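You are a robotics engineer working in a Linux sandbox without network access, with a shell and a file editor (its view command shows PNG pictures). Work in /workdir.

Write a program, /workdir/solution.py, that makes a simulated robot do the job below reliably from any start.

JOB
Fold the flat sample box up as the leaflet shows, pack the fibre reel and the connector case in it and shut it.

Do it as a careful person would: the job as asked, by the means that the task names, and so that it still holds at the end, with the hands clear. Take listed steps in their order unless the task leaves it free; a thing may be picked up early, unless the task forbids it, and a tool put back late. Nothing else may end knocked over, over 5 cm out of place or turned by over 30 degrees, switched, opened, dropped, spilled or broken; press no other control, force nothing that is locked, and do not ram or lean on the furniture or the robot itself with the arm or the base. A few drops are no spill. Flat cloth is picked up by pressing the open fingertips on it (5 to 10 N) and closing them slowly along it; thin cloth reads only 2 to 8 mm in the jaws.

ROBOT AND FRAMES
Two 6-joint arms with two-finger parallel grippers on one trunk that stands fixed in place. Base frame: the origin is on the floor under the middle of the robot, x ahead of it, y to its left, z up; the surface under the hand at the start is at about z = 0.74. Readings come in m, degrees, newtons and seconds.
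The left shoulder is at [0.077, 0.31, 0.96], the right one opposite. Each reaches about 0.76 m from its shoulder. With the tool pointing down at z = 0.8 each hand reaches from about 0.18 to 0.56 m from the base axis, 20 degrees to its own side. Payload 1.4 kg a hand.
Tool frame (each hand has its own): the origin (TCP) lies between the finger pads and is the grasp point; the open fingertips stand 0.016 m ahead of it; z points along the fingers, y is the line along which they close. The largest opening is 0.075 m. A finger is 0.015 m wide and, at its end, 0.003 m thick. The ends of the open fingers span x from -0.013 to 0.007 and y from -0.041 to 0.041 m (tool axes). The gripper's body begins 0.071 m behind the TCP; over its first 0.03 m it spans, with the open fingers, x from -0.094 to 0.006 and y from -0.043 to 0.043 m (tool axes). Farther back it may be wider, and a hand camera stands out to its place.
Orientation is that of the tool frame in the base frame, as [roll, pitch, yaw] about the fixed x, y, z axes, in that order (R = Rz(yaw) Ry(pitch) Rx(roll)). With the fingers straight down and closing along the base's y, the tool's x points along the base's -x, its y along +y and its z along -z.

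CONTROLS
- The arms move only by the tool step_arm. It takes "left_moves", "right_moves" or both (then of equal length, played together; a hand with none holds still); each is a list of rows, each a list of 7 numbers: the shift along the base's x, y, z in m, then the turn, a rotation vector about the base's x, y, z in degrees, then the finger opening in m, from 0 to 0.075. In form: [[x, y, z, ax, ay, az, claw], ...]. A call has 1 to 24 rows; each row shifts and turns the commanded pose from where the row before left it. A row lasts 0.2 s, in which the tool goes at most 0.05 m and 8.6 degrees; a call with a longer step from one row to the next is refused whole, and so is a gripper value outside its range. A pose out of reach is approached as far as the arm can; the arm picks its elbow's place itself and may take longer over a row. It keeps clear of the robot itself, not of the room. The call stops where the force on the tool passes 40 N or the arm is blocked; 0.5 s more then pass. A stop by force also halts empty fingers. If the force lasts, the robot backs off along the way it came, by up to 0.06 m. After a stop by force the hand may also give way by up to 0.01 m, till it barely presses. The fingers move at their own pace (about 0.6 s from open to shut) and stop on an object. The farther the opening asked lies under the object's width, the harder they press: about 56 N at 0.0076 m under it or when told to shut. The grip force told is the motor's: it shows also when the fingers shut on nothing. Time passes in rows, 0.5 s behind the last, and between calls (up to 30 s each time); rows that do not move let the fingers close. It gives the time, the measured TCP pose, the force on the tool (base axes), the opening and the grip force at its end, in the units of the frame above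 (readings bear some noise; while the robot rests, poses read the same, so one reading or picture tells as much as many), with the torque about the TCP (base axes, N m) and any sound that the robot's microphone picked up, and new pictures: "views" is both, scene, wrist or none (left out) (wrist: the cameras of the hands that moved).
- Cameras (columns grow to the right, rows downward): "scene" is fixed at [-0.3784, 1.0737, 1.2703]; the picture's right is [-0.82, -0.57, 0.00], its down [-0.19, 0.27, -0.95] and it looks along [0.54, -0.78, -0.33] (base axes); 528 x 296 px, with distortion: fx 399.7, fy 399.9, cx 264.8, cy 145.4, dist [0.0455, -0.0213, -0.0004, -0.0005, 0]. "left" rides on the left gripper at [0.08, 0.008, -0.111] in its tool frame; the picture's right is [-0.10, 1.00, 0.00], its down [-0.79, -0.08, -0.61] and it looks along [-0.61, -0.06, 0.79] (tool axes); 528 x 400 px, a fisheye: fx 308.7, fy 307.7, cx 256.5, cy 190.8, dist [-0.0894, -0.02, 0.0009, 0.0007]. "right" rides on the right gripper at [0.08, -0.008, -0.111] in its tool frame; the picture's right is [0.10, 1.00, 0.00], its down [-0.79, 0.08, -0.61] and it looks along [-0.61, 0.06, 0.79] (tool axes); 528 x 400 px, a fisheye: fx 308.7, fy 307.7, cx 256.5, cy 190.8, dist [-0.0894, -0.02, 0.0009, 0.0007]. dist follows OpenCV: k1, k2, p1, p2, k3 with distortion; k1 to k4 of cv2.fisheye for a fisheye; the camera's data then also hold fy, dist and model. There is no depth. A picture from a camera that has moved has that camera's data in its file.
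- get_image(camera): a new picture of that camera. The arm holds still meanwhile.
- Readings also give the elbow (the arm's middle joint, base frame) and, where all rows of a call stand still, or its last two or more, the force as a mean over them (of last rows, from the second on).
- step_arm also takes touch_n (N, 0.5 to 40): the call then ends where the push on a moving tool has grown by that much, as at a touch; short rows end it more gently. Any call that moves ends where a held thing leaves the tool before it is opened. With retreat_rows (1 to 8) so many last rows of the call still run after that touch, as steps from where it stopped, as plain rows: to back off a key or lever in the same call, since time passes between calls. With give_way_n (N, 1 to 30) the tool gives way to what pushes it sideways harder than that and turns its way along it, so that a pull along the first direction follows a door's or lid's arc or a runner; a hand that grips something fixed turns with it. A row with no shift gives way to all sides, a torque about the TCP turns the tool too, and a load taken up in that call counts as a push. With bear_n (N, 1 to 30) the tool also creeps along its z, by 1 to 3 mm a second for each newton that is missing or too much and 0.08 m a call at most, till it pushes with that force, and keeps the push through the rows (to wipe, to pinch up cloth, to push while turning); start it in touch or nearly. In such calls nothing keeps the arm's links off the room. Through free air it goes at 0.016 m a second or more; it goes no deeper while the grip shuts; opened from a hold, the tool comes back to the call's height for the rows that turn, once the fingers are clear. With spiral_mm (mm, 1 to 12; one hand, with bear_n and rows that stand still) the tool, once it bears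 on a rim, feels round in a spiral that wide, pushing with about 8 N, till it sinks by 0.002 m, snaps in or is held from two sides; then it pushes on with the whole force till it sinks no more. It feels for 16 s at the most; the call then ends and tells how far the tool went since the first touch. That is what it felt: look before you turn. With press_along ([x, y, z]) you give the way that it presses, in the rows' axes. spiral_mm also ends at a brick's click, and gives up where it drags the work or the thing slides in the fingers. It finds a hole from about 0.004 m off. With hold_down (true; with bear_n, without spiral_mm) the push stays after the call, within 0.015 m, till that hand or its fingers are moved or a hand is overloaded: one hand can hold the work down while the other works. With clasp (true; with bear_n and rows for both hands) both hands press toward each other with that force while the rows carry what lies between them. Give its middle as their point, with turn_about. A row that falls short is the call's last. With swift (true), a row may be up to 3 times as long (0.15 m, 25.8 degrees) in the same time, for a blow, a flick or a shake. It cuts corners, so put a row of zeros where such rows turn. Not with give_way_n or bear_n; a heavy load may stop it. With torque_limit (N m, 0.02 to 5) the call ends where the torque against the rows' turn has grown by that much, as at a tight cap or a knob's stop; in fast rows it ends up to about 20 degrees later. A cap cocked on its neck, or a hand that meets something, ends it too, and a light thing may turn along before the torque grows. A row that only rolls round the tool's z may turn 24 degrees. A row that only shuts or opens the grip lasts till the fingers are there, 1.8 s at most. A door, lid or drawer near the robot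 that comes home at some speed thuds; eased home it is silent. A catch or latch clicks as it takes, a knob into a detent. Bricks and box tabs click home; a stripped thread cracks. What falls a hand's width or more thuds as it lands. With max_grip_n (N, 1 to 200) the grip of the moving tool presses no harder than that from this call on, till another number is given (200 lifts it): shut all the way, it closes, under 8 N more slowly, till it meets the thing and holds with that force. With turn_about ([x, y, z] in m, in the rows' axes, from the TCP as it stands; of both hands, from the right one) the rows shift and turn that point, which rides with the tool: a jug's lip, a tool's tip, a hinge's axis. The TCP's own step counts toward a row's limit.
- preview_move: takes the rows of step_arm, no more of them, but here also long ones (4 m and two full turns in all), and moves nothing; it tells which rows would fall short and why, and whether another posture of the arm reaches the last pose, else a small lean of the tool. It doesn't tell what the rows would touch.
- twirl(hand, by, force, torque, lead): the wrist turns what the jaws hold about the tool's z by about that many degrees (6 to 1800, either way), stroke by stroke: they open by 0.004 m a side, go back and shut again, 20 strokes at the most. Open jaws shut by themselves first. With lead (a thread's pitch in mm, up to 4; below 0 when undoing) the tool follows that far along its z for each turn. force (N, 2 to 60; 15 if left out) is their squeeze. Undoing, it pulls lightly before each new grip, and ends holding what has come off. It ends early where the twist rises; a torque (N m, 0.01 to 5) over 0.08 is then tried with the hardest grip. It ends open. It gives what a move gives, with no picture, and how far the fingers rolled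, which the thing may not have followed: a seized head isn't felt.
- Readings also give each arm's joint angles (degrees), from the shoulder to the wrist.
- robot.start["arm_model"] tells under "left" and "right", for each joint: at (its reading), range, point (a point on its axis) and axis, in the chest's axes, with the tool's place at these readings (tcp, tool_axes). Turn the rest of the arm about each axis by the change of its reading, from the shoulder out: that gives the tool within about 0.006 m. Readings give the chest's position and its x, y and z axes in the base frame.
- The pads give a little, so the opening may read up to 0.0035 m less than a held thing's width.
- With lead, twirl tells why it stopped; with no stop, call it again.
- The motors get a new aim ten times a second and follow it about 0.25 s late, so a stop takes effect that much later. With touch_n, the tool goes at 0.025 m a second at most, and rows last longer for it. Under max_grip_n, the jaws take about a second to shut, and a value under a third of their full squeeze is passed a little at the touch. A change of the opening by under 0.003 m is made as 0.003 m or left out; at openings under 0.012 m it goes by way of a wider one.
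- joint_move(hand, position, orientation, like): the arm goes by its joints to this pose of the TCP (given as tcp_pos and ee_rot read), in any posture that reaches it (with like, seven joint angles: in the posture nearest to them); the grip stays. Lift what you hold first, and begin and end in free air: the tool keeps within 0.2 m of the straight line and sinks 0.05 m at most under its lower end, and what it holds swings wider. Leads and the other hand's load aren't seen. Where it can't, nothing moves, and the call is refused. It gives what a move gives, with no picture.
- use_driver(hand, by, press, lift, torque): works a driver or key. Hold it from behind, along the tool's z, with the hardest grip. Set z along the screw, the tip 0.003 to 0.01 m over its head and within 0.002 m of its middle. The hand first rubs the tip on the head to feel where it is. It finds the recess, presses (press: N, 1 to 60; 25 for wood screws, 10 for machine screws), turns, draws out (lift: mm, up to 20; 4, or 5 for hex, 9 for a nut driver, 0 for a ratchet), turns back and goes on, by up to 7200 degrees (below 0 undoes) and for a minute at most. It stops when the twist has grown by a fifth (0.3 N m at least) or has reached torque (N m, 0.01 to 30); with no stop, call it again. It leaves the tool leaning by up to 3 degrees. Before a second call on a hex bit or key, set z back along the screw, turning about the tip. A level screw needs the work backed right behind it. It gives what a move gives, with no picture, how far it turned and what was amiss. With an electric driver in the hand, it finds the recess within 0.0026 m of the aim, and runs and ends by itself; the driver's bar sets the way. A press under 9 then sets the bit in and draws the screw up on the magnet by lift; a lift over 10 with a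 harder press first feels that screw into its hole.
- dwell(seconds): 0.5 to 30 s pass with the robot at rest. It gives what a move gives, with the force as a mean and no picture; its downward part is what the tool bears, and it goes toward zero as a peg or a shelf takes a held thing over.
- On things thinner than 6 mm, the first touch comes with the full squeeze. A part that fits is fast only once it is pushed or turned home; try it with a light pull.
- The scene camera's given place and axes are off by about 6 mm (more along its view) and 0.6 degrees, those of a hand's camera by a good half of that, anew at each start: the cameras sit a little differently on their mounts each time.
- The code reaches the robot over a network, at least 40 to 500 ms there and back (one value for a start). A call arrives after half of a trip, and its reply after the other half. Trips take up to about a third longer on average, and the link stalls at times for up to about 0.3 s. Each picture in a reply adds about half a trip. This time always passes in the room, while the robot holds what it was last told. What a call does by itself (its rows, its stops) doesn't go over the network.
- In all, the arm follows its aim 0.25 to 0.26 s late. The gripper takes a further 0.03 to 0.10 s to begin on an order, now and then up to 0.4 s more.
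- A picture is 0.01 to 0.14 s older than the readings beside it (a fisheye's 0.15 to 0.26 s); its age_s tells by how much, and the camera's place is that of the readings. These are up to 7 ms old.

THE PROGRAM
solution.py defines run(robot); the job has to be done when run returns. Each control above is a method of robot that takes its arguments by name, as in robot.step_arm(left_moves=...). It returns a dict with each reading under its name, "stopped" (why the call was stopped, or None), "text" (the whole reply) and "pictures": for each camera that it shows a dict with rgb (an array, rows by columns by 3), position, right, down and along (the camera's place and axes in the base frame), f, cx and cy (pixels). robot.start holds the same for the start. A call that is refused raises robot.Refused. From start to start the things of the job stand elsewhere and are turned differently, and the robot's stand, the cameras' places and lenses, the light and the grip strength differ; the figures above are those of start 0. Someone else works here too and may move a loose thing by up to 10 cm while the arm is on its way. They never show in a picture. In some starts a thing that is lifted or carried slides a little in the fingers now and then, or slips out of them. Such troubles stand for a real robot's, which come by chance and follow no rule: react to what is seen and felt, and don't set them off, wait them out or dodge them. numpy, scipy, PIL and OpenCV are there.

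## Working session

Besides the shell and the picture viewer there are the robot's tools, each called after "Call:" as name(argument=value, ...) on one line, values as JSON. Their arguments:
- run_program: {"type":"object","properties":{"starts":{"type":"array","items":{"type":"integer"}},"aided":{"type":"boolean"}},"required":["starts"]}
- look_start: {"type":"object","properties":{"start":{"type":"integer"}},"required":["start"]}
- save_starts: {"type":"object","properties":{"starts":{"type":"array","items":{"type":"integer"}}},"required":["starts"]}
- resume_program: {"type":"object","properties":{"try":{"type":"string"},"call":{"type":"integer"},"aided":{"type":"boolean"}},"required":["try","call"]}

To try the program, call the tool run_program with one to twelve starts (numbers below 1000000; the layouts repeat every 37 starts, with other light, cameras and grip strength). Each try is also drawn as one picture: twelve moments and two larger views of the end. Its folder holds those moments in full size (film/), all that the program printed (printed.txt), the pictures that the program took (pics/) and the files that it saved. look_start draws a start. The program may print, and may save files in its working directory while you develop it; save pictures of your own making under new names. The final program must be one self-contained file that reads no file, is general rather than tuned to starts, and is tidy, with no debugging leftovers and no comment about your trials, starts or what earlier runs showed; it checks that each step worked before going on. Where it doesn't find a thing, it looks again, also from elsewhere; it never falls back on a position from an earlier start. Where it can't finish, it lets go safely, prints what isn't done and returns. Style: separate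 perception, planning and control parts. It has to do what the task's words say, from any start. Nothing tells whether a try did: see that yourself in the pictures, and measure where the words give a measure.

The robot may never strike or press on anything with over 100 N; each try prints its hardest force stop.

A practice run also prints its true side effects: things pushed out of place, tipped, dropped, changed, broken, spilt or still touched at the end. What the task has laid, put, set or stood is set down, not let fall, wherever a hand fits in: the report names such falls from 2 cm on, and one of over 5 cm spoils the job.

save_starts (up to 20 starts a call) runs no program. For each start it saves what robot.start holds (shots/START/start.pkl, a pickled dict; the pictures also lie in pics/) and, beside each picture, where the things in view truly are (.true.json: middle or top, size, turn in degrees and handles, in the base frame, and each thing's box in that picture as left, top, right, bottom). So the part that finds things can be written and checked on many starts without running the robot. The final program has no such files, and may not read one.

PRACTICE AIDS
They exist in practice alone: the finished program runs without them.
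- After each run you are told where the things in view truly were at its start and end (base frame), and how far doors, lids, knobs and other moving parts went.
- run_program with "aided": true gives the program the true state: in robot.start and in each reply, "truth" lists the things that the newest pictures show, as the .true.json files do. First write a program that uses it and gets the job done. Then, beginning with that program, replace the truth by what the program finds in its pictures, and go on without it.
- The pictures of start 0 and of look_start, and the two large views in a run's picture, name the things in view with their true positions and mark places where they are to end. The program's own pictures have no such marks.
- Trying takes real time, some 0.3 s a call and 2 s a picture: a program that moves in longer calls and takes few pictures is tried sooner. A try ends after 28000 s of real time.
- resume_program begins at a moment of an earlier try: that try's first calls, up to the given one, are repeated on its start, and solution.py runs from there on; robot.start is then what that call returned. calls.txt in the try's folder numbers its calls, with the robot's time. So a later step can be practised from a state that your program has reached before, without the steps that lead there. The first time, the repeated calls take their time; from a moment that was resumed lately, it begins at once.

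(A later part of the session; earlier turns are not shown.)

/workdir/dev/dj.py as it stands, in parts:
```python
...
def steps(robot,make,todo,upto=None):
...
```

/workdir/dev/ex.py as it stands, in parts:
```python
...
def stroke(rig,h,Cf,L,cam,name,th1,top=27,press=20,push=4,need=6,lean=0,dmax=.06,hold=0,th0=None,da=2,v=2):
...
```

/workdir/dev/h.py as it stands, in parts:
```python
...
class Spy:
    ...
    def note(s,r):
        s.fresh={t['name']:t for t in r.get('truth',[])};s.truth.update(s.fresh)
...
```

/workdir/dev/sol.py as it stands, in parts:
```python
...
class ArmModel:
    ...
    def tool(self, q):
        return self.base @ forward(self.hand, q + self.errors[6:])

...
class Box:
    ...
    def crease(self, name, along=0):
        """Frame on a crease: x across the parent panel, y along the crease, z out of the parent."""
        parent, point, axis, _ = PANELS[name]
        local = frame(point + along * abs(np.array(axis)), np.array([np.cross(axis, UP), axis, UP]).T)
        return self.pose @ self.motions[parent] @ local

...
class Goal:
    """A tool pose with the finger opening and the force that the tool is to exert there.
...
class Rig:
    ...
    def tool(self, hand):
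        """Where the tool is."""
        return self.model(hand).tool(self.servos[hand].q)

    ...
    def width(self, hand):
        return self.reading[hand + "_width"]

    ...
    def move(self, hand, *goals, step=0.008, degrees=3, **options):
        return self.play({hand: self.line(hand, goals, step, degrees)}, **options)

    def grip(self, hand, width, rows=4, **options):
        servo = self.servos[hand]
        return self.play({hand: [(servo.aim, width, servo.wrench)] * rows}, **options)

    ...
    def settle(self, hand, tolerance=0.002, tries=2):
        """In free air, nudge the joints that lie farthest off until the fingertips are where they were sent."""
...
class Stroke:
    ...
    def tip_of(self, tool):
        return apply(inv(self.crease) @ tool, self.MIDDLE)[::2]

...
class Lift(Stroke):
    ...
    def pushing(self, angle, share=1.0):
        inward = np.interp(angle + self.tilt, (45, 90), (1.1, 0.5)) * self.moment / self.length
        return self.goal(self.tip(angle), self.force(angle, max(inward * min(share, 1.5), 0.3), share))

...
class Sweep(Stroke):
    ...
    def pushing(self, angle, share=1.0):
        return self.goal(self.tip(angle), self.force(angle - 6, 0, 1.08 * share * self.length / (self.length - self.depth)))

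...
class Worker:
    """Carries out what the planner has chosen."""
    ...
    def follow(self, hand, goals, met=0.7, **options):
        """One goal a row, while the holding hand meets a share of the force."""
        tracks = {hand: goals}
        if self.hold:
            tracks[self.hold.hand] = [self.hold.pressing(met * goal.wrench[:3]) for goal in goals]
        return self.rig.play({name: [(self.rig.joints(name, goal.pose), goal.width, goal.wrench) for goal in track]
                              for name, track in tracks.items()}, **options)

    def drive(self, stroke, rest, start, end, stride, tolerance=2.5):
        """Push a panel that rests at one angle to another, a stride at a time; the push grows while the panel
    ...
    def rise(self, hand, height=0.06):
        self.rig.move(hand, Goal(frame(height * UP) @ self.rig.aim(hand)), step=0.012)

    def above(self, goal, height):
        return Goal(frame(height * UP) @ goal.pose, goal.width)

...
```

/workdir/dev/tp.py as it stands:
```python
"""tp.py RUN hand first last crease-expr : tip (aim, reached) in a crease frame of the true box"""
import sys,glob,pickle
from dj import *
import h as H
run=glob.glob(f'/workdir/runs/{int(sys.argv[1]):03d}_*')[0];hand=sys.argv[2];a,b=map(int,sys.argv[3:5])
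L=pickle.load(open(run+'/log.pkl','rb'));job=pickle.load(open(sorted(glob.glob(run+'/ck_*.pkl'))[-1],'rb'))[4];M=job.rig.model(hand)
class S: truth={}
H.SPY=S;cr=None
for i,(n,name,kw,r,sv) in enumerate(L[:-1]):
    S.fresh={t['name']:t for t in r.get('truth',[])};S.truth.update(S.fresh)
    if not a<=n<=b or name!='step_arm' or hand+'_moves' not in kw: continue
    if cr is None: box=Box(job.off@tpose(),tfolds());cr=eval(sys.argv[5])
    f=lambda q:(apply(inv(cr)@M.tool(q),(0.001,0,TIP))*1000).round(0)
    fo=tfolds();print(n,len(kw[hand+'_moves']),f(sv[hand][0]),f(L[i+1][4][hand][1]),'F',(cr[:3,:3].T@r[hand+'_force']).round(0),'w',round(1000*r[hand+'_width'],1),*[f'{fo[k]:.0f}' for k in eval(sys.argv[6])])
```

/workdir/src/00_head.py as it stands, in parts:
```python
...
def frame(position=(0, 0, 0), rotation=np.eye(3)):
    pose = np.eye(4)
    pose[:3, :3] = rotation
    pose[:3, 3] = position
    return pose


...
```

Call:
resume_program(try="058_start1", call=185, aided=true)

```text
start 1: the program ran to its end; ended at 804 s after 160 calls; force stops 0; side effects: sample box is still touched; picture: runs/060_start1/film.png
truly, at the start (base frame, m): flat sample box middle [0.434, 0.067, 0.741], turned -3.0 degrees; fibre reel middle [0.481, -0.137, 0.753], turned -35.0 degrees; flat sample box inside top [0.435, 0.068, 0.743], turned -3.0 degrees; connector case middle [0.465, -0.249, 0.752], turned 51.0 degrees; flat sample box left side middle [0.326, 0.072, 0.741], turned to 0.0 degrees (shut 90.0, open 0.0); flat sample box left back ear middle [0.332, 0.17, 0.741], turned to 0.0 degrees (shut 90.0, open 0.0); flat sample box back wall middle [0.44, 0.165, 0.741], turned to -0.0 degrees (shut 90.0, open 0.0); flat sample box left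 front ear middle [0.321, -0.028, 0.741], turned to -0.0 degrees (shut 90.0, open 0.0); flat sample box left lid wing middle [0.347, 0.266, 0.741], turned to 0.0 degrees (shut 90.0, open 0.0); flat sample box front wall middle [0.429, -0.032, 0.741], turned to -0.0 degrees (shut 90.0, open 0.0); flat sample box lid middle [0.445, 0.258, 0.741], turned to 0.0 degrees (shut 90.0, open 0.0); flat sample box wall top middle [0.428, -0.056, 0.741], turned to -0.0 degrees (shut 90.0, open 0.0); flat sample box inner wall middle [0.427, -0.081, 0.741], turned to 0.0 degrees (shut 90.0, open 0.0); flat sample box right side middle [0.542, 0.061, 0.741], turned to 0.0 degrees (shut 90.0, open 0.0); flat sample box right back ear middle [0.547, 0.158, 0.741], turned to 0.0 degrees (shut 90.0, open 0.0); flat sample box lid flap middle [0.449, 0.346, 0.741], turned to 0.0 degrees (shut 90.0, open 0.0)
truly, at the end (base frame, m): flat sample box middle [0.39, 0.079, 0.741], turned 0.0 degrees; fibre reel middle [0.34, -0.428, 0.753], turned 0.0 degrees; flat sample box inside top [0.39, 0.081, 0.743], turned 0.0 degrees; connector case middle [0.282, -0.385, 0.752], turned 0.0 degrees; flat sample box inner wall middle [0.39, -0.006, 0.796], turned to 31.9 degrees (shut 90.0, open 0.0); flat sample box back wall middle [0.391, 0.177, 0.741], turned to 0.0 degrees (shut 90.0, open 0.0); flat sample box wall top middle [0.39, -0.023, 0.779], turned to 55.6 degrees (shut 90.0, open 0.0); flat sample box left back ear middle [0.328, 0.155, 0.764], turned to 84.5 degrees (shut 90.0, open 0.0); flat sample box front wall middle [0.39, -0.011, 0.759], turned to 51.9 degrees (shut 90.0, open 0.0); flat sample box right back ear middle [0.454, 0.155, 0.763], turned to 81.5 degrees (shut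 90.0, open 0.0); flat sample box left front ear middle [0.33, 0.004, 0.764], turned to 85.6 degrees (shut 90.0, open 0.0); flat sample box right front ear middle [0.45, 0.004, 0.764], turned to 86.0 degrees (shut 90.0, open 0.0); flat sample box left side middle [0.303, 0.08, 0.763], turned to 88.0 degrees (shut 90.0, open 0.0); flat sample box right side middle [0.477, 0.079, 0.763], turned to 88.6 degrees (shut 90.0, open 0.0); flat sample box lid middle [0.392, 0.266, 0.765], turned to 19.1 degrees (shut 90.0, open 0.0); flat sample box left lid wing middle [0.293, 0.27, 0.766], turned to 0.1 degrees (shut 90.0, open 0.0)
truly, parts that move: flat sample box left side turns from 90 (shut) to 0 (open) degrees: 0 at the start, 0 to 92 on the way, 88 at the end; flat sample box left back ear turns from 90 (shut) to 0 (open) degrees: 0 at the start, -29 to 161.4 on the way, 84.5 at the end; flat sample box back wall turns from 90 (shut) to 0 (open) degrees: -0 at the start, -2.1 to 0.5 on the way, 0 at the end; flat sample box left front ear turns from 90 (shut) to 0 (open) degrees: -0 at the start, -28.8 to 156.7 on the way, 85.6 at the end; flat sample box left lid wing turns from 90 (shut) to 0 (open) degrees: 0 at the start, 0 to 0.1 on the way, 0.1 at the end; flat sample box front wall turns from 90 (shut) to 0 (open) degrees: -0 at the start, -0 to 90.8 on the way, 51.9 at the end; flat sample box lid turns from 90 (shut) to 0 (open) degrees: 0 at the start, 0 to 21.2 on the way, 19.1 at the end; flat sample box wall top turns from 90 (shut) to 0 (open) degrees: -0 at the start, -0.1 to 97.8 on the way, 55.6 at the end
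ort by 0.01 m and 3.0 degrees)']
-1,12,0,10=11+88 | 57,60,1,7=58+88 | 105,106,2,4=103+86 | 151,150,2,3=148+84 | 161,158,2,4=156+83 | 
[245] obs bk=-1 lid=21 flap=1 sL=82 feL=81 beL=-29 sR=82 feR=85 beR=82 [0.332 0.019] 0.0 tilt 0 
CK bear1 call 245

position 11 Carry:r->[ 0.47 -0.05],0 | 
[257] obs fr=1 bk=-1 lid=21 flap=1 sL=88 feL=81 beL=-29 sR=82 feR=85 beR=82 [ 0.485 -0.046] 0.0 tilt 0 
plan ('back ear', -1) 16 Tuck:l(25,0,-14)@[0.38 0.03] Hold:r@[ 0.43 -0.19]z[-0.1  0.2] None | 2,11,2,10=11+88 | 56,59,2,7=57+88 | 104,105,2,4=102+87 | 150,153,2,3=152+84 | 161,162,2,3=161+84 | 
[271] obs lid=21 flap=1 sL=83 feL=81 beL=85 sR=82 feR=85 beR=82 [ 0.485 -0.046] 0.0 tilt 0 
CK bear-1 call 271

position 13 Carry:r->[0.32 0.02],0 | 
[283] obs lid=21 flap=1 sL=88 feL=81 beL=85 sR=82 feR=85 beR=82 [0.331 0.015] 0.0 tilt 0 
plan ('side', 1) 15 Carry:l->[0.32 0.02],0 None None | 
[294] obs lid=21 flap=1 sL=88 feL=81 beL=85 sR=89 feR=85 beR=82 [0.336 0.014] -0.7 tilt 0 
CK square call 294

position 17 Carry:l->[0.38 0.08],0 | 
[304] obs lid=21 flap=1 sL=88 feL=81 beL=85 sR=89 feR=85 beR=82 [0.39  0.077] -0.5 tilt 0 
plan front 18 Pinch:r(90,45,0)@[ 0.36 -0.05] Hold:l@[0.33 0.07]z[ 0.1 -0.2] Hold:l@[0.34 0.24]z[-0.1 -0.2] | 
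[307] obs bk=-2 lid=15 flap=1 sL=88 feL=81 beL=85 sR=89 feR=85 beR=82 [0.391 0.077] -0.1 tilt 13 =0+-0+0 | =0+-0+0 | 23=11+15+18 | 23=42+18+23 | 
[322] obs fr=18 rim=6 in=10 lid=19 flap=1 sL=86 feL=81 beL=84 sR=88 feR=85 beR=82 [0.389 0.079] -0.5 tilt 0 
CK ajarF call 322

position 20 None | 
plan front 18 Roll:r(90,14,0)@[0.36 0.01] Hold:l@[0.38 0.13]z[ 0.1 -0.1] None | 53,55,4,10=44+12+15 | 87,89,2,8=79+12+15 | 113,126,0,10=91+16+18 | 150,153,0,7=91+36+23 | 177,173,2,5=91+54+23 | 185,187,2,7=91+68+22 | 
[336] roll fr=89 rim=95 in=23 lid=19 flap=1 sL=90 feL=92 beL=84 sR=90 feR=92 beR=82 [0.389 0.078] -0.5 tilt 0 211,34=89+95+23 |   !! 337 stopped in row 3 (right hand): the held thing left the tool; the commanded pose is now the measured one []

[338] roll fr=89 rim=98 in=28 lid=19 flap=1 sL=90 feL=91 beL=84 sR=90 feR=91 beR=82 [0.389 0.078] -0.5 tilt 0 239,30=89+98+28 | 
[340] roll fr=89 rim=97 in=60 lid=19 flap=1 sL=90 feL=90 beL=84 sR=90 feR=90 beR=82 [0.389 0.078] -0.5 tilt 0 267,16=89+97+60 | 
[342] roll fr=89 rim=96 in=61 lid=19 flap=1 sL=90 feL=90 beL=84 sR=90 feR=90 beR=82 [0.389 0.078] -0.5 tilt 0 16=89+96+61 | 
[345] obs fr=52 rim=56 in=32 lid=19 flap=1 sL=88 feL=86 beL=84 sR=89 feR=86 beR=82 [0.39  0.079] -0.5 tilt 0 
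CK roll call 345
```

```bash
cd /workdir; python3 dev/v.py 60 scene -5 n=3 w=600 crop=230,90,400,220; cd dev; python3 tp.py 60 right 328 343 "box.crease('front')" "['front','rim','inner']"
```

```text
5 (458, 1800, 3)
328 6 [-109.   15.   13.] [-108.   13.   14.] F [-5.  6.  1.] w 48.4 18 6 10
329 12 [-80.  15.  53.] [-75.  11.  52.] F [-2. -0. -5.] w 48.4 44 12 15
330 12 [-31.  15.  72.] [-28.  12.  70.] F [-9.  6. -0.] w 48.4 79 12 15
331 9 [-14.  15.  70.] [-7. 12. 67.] F [-9.  7.  1.] w 48.1 91 16 18
332 9 [ 2. 15. 58.] [ 4. 13. 57.] F [-8.  6.  4.] w 48.4 91 36 23
333 9 [11. 15. 45.] [ 9. 14. 47.] F [-4.  0.  7.] w 48.4 91 54 23
334 5 [13. 15. 41.] [12. 14. 39.] F [-7.  4.  6.] w 45.2 91 68 22
335 7 [16. 15. 29.] [15. 14. 26.] F [-7.  5.  6.] w 34.3 89 95 23
337 7 [12. 15. 20.] [14. 14. 26.] F [ 0. -1.  2.] w 29.6 89 98 28
339 7 [ 5. 15. 14.] [ 8. 14. 24.] F [ 6. -6.  6.] w 16.4 89 97 60
341 7 [ 5. 15. 14.] [ 8. 14. 24.] F [ 4. -5.  4.] w 16.4 89 96 61
343 4 [ 5. 15. 14.] [10. 12. 23.] F [ 3. -4.  3.] w 20.8 89 96 53
```

View /tmp/v.png

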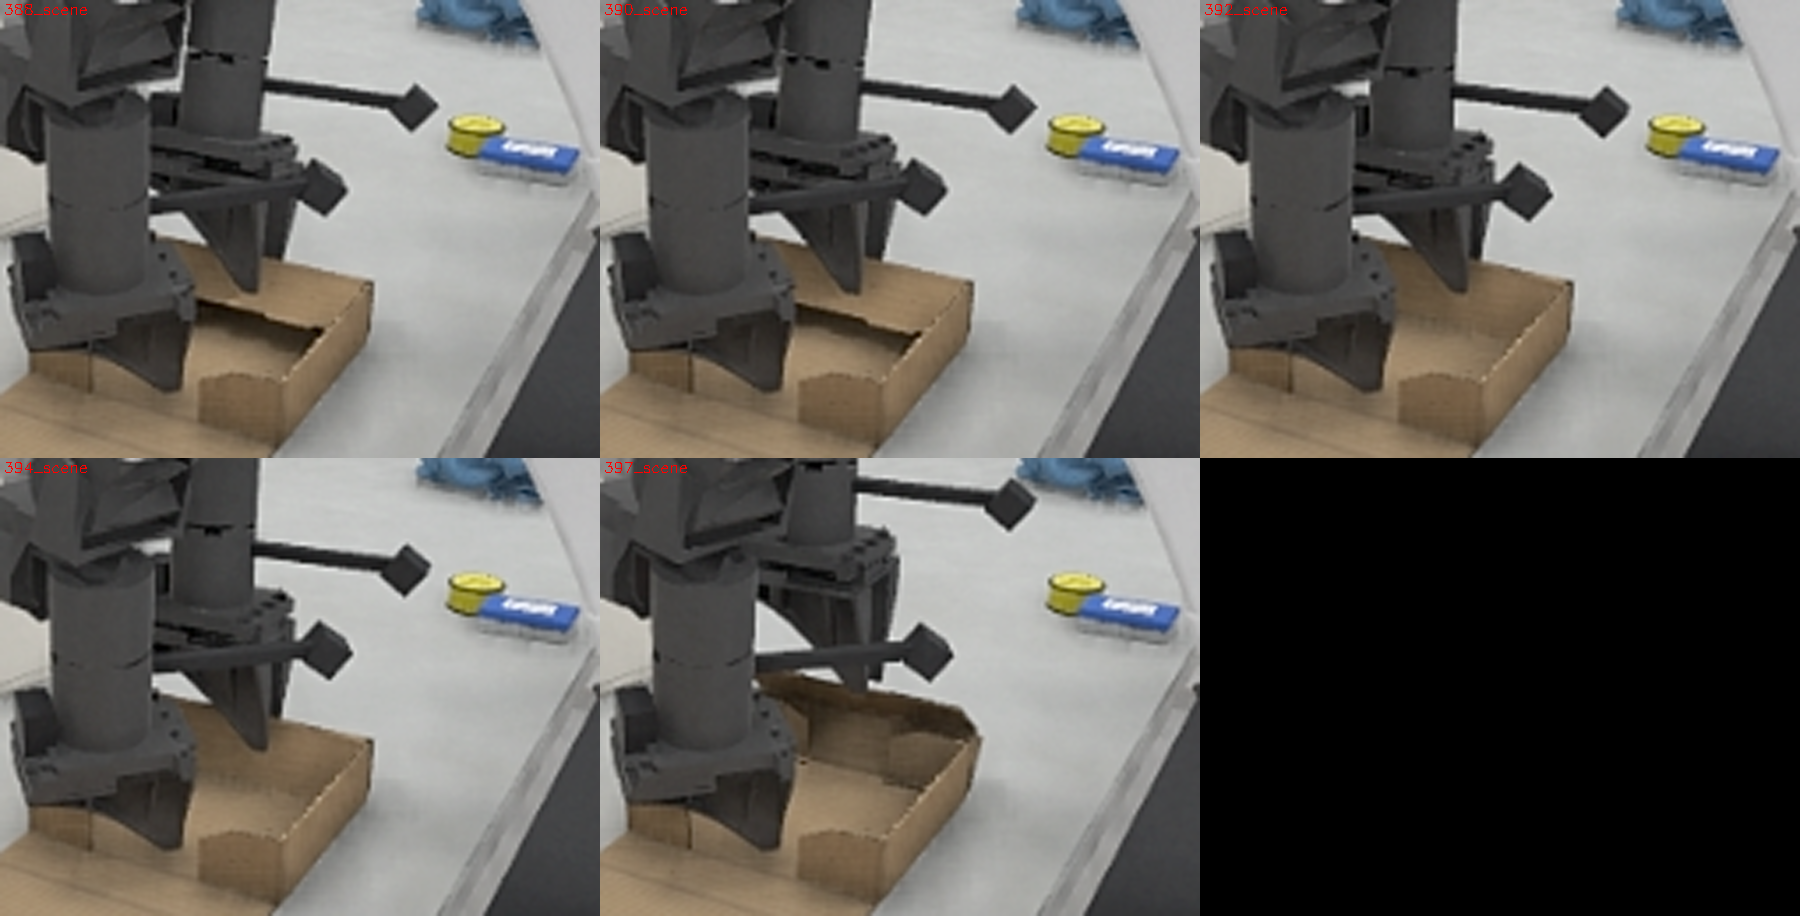

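```bash
cd /workdir; cat > solution.py <<'E'
import sys; sys.path.insert(0,'/workdir/dev')
from exp_e2e import *
def roll(self, stroke, start):
    rig, hand = self.rig, stroke.hand
    ready = stroke.pushing(start, 0)
    ready.pose = frame(-0.014 * stroke.crease[:3, 0]) @ ready.pose
    self.go(hand, self.above(ready, 0.05));rig.move(hand, ready);rig.settle(hand)
    rig.move(hand, stroke.pushing(start, 0), step=0.005)
    reached = self.drive(stroke, start, start, 95, 32, 8)
    reached = self.drive(stroke, start, reached, 185, 24, 5)
    def N(l): self.note('roll',l,1000*stroke.tip_of(rig.tool(hand)),10000*rig.width(hand),rig.reading[hand+'_grip_force'])
    def G(a,down,w=None,z=0):
        g=stroke.pushing(a);return Goal(frame(z*UP)@g.pose,g.width if w is None else w,2*stroke.crease[:3,0]-down*UP)
    for angles in np.array_split(np.arange(reached, 245, 3), 2):
        self.follow(hand, [G(a,7) for a in angles], max_grip_n=15);N(angles[-1])
    self.follow(hand,[G(a,7,0.021,-.004) for a in (250,255,260,265,265,265)]);N('low')
    self.follow(hand,[G(265,1,0.0,-.004)]*7,max_grip_n=25);N('25')
    self.follow(hand,[G(265,0,0.0,-.004)]*6,max_grip_n=200);N('56')
    if rig.width(hand)>.011:
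        self.follow(hand,[G(265,-f,0.0,-.002) for f in(3,6,8,8,8)]);N('pull')
    rig.grip(hand, 0.022);N('open')
    self.rise(hand, 0.055)
Worker.roll=roll
def run(robot): steps(robot,make,todo,'roll')
E
```

```text
(no output)
```

Call:
resume_program(try="060_start1", call=322, aided=true)

```text
start 1: the program ran to its end; ended at 811 s after 23 calls; force stops 0; side effects: sample box is still touched; picture: runs/061_start1/film.png
truly, at the start (base frame, m): flat sample box middle [0.434, 0.067, 0.741], turned -3.0 degrees; fibre reel middle [0.481, -0.137, 0.753], turned -35.0 degrees; flat sample box inside top [0.435, 0.068, 0.743], turned -3.0 degrees; connector case middle [0.465, -0.249, 0.752], turned 51.0 degrees; flat sample box left side middle [0.326, 0.072, 0.741], turned to 0.0 degrees (shut 90.0, open 0.0); flat sample box left back ear middle [0.332, 0.17, 0.741], turned to 0.0 degrees (shut 90.0, open 0.0); flat sample box back wall middle [0.44, 0.165, 0.741], turned to -0.0 degrees (shut 90.0, open 0.0); flat sample box left front ear middle [0.321, -0.028, 0.741], turned to -0.0 degrees (shut 90.0, open 0.0); flat sample box left lid wing middle [0.347, 0.266, 0.741], turned to 0.0 degrees (shut 90.0, open 0.0); flat sample box front wall middle [0.429, -0.032, 0.741], turned to -0.0 degrees (shut 90.0, open 0.0); flat sample box lid middle [0.445, 0.258, 0.741], turned to 0.0 degrees (shut 90.0, open 0.0); flat sample box wall top middle [0.428, -0.056, 0.741], turned to -0.0 degrees (shut 90.0, open 0.0); flat sample box inner wall middle [0.427, -0.081, 0.741], turned to 0.0 degrees (shut 90.0, open 0.0); flat sample box right side middle [0.542, 0.061, 0.741], turned to 0.0 degrees (shut 90.0, open 0.0); flat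 sample box right back ear middle [0.547, 0.158, 0.741], turned to 0.0 degrees (shut 90.0, open 0.0); flat sample box lid flap middle [0.449, 0.346, 0.741], turned to 0.0 degrees (shut 90.0, open 0.0)
truly, at the end (base frame, m): flat sample box middle [0.391, 0.081, 0.741], turned 0.0 degrees; fibre reel middle [0.34, -0.428, 0.753], turned 0.0 degrees; flat sample box inside top [0.391, 0.082, 0.743], turned 0.0 degrees; connector case middle [0.282, -0.385, 0.752], turned 0.0 degrees; flat sample box inner wall middle [0.39, 0.0, 0.788], turned to 54.5 degrees (shut 90.0, open 0.0); flat sample box back wall middle [0.391, 0.179, 0.741], turned to 0.0 degrees (shut 90.0, open 0.0); flat sample box wall top middle [0.39, -0.021, 0.779], turned to 56.2 degrees (shut 90.0, open 0.0); flat sample box left back ear middle [0.328, 0.156, 0.764], turned to 84.5 degrees (shut 90.0, open 0.0); flat sample box front wall middle [0.39, -0.009, 0.759], turned to 52.3 degrees (shut 90.0, open 0.0); flat sample box right back ear middle [0.454, 0.157, 0.763], turned to 81.5 degrees (shut 90.0, open 0.0); flat sample box left front ear middle [0.33, 0.006, 0.764], turned to 85.6 degrees (shut 90.0, open 0.0); flat sample box right front ear middle [0.45, 0.005, 0.764], turned to 86.1 degrees (shut 90.0, open 0.0); flat sample box left side middle [0.303, 0.081, 0.763], turned to 88.0 degrees (shut 90.0, open 0.0); flat sample box right side middle [0.478, 0.08, 0.763], turned to 88.6 degrees (shut 90.0, open 0.0); flat sample box lid middle [0.391, 0.268, 0.766], turned to 19.9 degrees (shut 90.0, open 0.0); flat sample box left lid wing middle [0.293, 0.271, 0.767], turned to 0.1 degrees (shut 90.0, open 0.0)
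truly, parts that move: flat sample box left side turns from 90 (shut) to 0 (open) degrees: 0 at the start, 0 to 92 on the way, 88 at the end; flat sample box left back ear turns from 90 (shut) to 0 (open) degrees: 0 at the start, -29 to 161.4 on the way, 84.5 at the end; flat sample box back wall turns from 90 (shut) to 0 (open) degrees: -0 at the start, -2.1 to 5.1 on the way, 0 at the end; flat sample box left front ear turns from 90 (shut) to 0 (open) degrees: -0 at the start, -28.8 to 156.7 on the way, 85.6 at the end; flat sample box left lid wing turns from 90 (shut) to 0 (open) degrees: 0 at the start, 0 to 0.1 on the way, 0.1 at the end; flat sample box front wall turns from 90 (shut) to 0 (open) degrees: -0 at the start, -0 to 90.8 on the way, 52.3 at the end; flat sample box lid turns from 90 (shut) to 0 (open) degrees: 0 at the start, 0 to 21.2 on the way, 19.9 at the end; flat sample box wall top turns from 90 (shut) to 0 (open) degrees: -0 at the start, -0.1 to 98.3 on the way, 56.2 at the end
resumed 060_start1/ck_ajarF.pkl

position 20 None | 
plan front 18 Roll:r(90,14,0)@[0.36 0.01] Hold:l@[0.38 0.13]z[ 0.1 -0.1] None | 53,54,5,10=44+11+15 | 86,88,2,10=79+11+15 | 112,123,1,10=91+15+18 | 147,150,2,7=91+33+23 | 174,175,1,5=91+56+23 | 185,180,1,5=91+60+22 | 185,185,1,7=91+66+22 |   !! 337 stopped in row 10 (right hand): the held thing left the tool; the commanded pose is now the measured one []
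212,[15.8 25.2],343,2=90+97+23 | 242,[10.4 17.1],239,4=91+98+49 | low,[ 9.5 14.2],218,5=91+98+56 | 25,[ 9.1 15.5],205,25=90+97+59 | 56,[ 8.9 15.1],187,45=90+90+70 | pull,[ 6.7 29. ],122,50=89+73+99 | open,[10.2 29.1],224,0=89+72+100 | 
[345] obs fr=52 rim=56 in=54 lid=20 flap=1 sL=88 feL=86 beL=84 sR=89 feR=86 beR=82 [0.391 0.081] -0.1 tilt 0 
CK roll call 345
```

```bash
cd /workdir; wc -l src/*.py dev/*.py; cat solution.py
```

```text
    99 src/00_head.py
   115 src/10_arm.py
    51 src/15_hull.py
   136 src/20_box.py
   236 src/30_see.py
    43 src/40_cal.py
   201 src/50_ctl.py
   197 src/60_plan.py
   375 src/62_ways.py
   199 src/64_steps.py
   274 src/70_act.py
   152 src/80_job.py
    24 dev/an1.py
    18 dev/an2.py
    55 dev/common.py
    30 dev/dims.py
    64 dev/dj.py
   125 dev/e2.py
     6 dev/ed.py
   126 dev/ex.py
    19 dev/exp_e2e.py
    42 dev/fing.py
    65 dev/fit0.py
    21 dev/fr.py
    74 dev/geo.py
    25 dev/guardfit.py
    53 dev/h.py
    16 dev/jl.py
    56 dev/kin.py
     4 dev/lg.py
    33 dev/lib0.py
    18 dev/offs.py
  2078 dev/sol.py
    25 dev/study.py
    23 dev/study2.py
     9 dev/t1.py
    15 dev/t2.py
    14 dev/tp.py
    15 dev/tr.py
    18 dev/v.py
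    27 dev/why.py
  5176 total
import sys; sys.path.insert(0,'/workdir/dev')
from exp_e2e import *
def roll(self, stroke, start):
    rig, hand = self.rig, stroke.hand
    ready = stroke.pushing(start, 0)
    ready.pose = frame(-0.014 * stroke.crease[:3, 0]) @ ready.pose
    self.go(hand, self.above(ready, 0.05));rig.move(hand, ready);rig.settle(hand)
    rig.move(hand, stroke.pushing(start, 0), step=0.005)
    reached = self.drive(stroke, start, start, 95, 32, 8)
    reached = self.drive(stroke, start, reached, 185, 24, 5)
    def N(l): self.note('roll',l,1000*stroke.tip_of(rig.tool(hand)),10000*rig.width(hand),rig.reading[hand+'_grip_force'])
    def G(a,down,w=None,z=0):
        g=stroke.pushing(a);return Goal(frame(z*UP)@g.pose,g.width if w is None else w,2*stroke.crease[:3,0]-down*UP)
    for angles in np.array_split(np.arange(reached, 245, 3), 2):
        self.follow(hand, [G(a,7) for a in angles], max_grip_n=15);N(angles[-1])
    self.follow(hand,[G(a,7,0.021,-.004) for a in (250,255,260,265,265,265)]);N('low')
    self.follow(hand,[G(265,1,0.0,-.004)]*7,max_grip_n=25);N('25')
    self.follow(hand,[G(265,0,0.0,-.004)]*6,max_grip_n=200);N('56')
    if rig.width(hand)>.011:
        self.follow(hand,[G(265,-f,0.0,-.002) for f in(3,6,8,8,8)]);N('pull')
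    rig.grip(hand, 0.022);N('open')
    self.rise(hand, 0.055)
Worker.roll=roll
def run(robot): steps(robot,make,todo,'roll')
```

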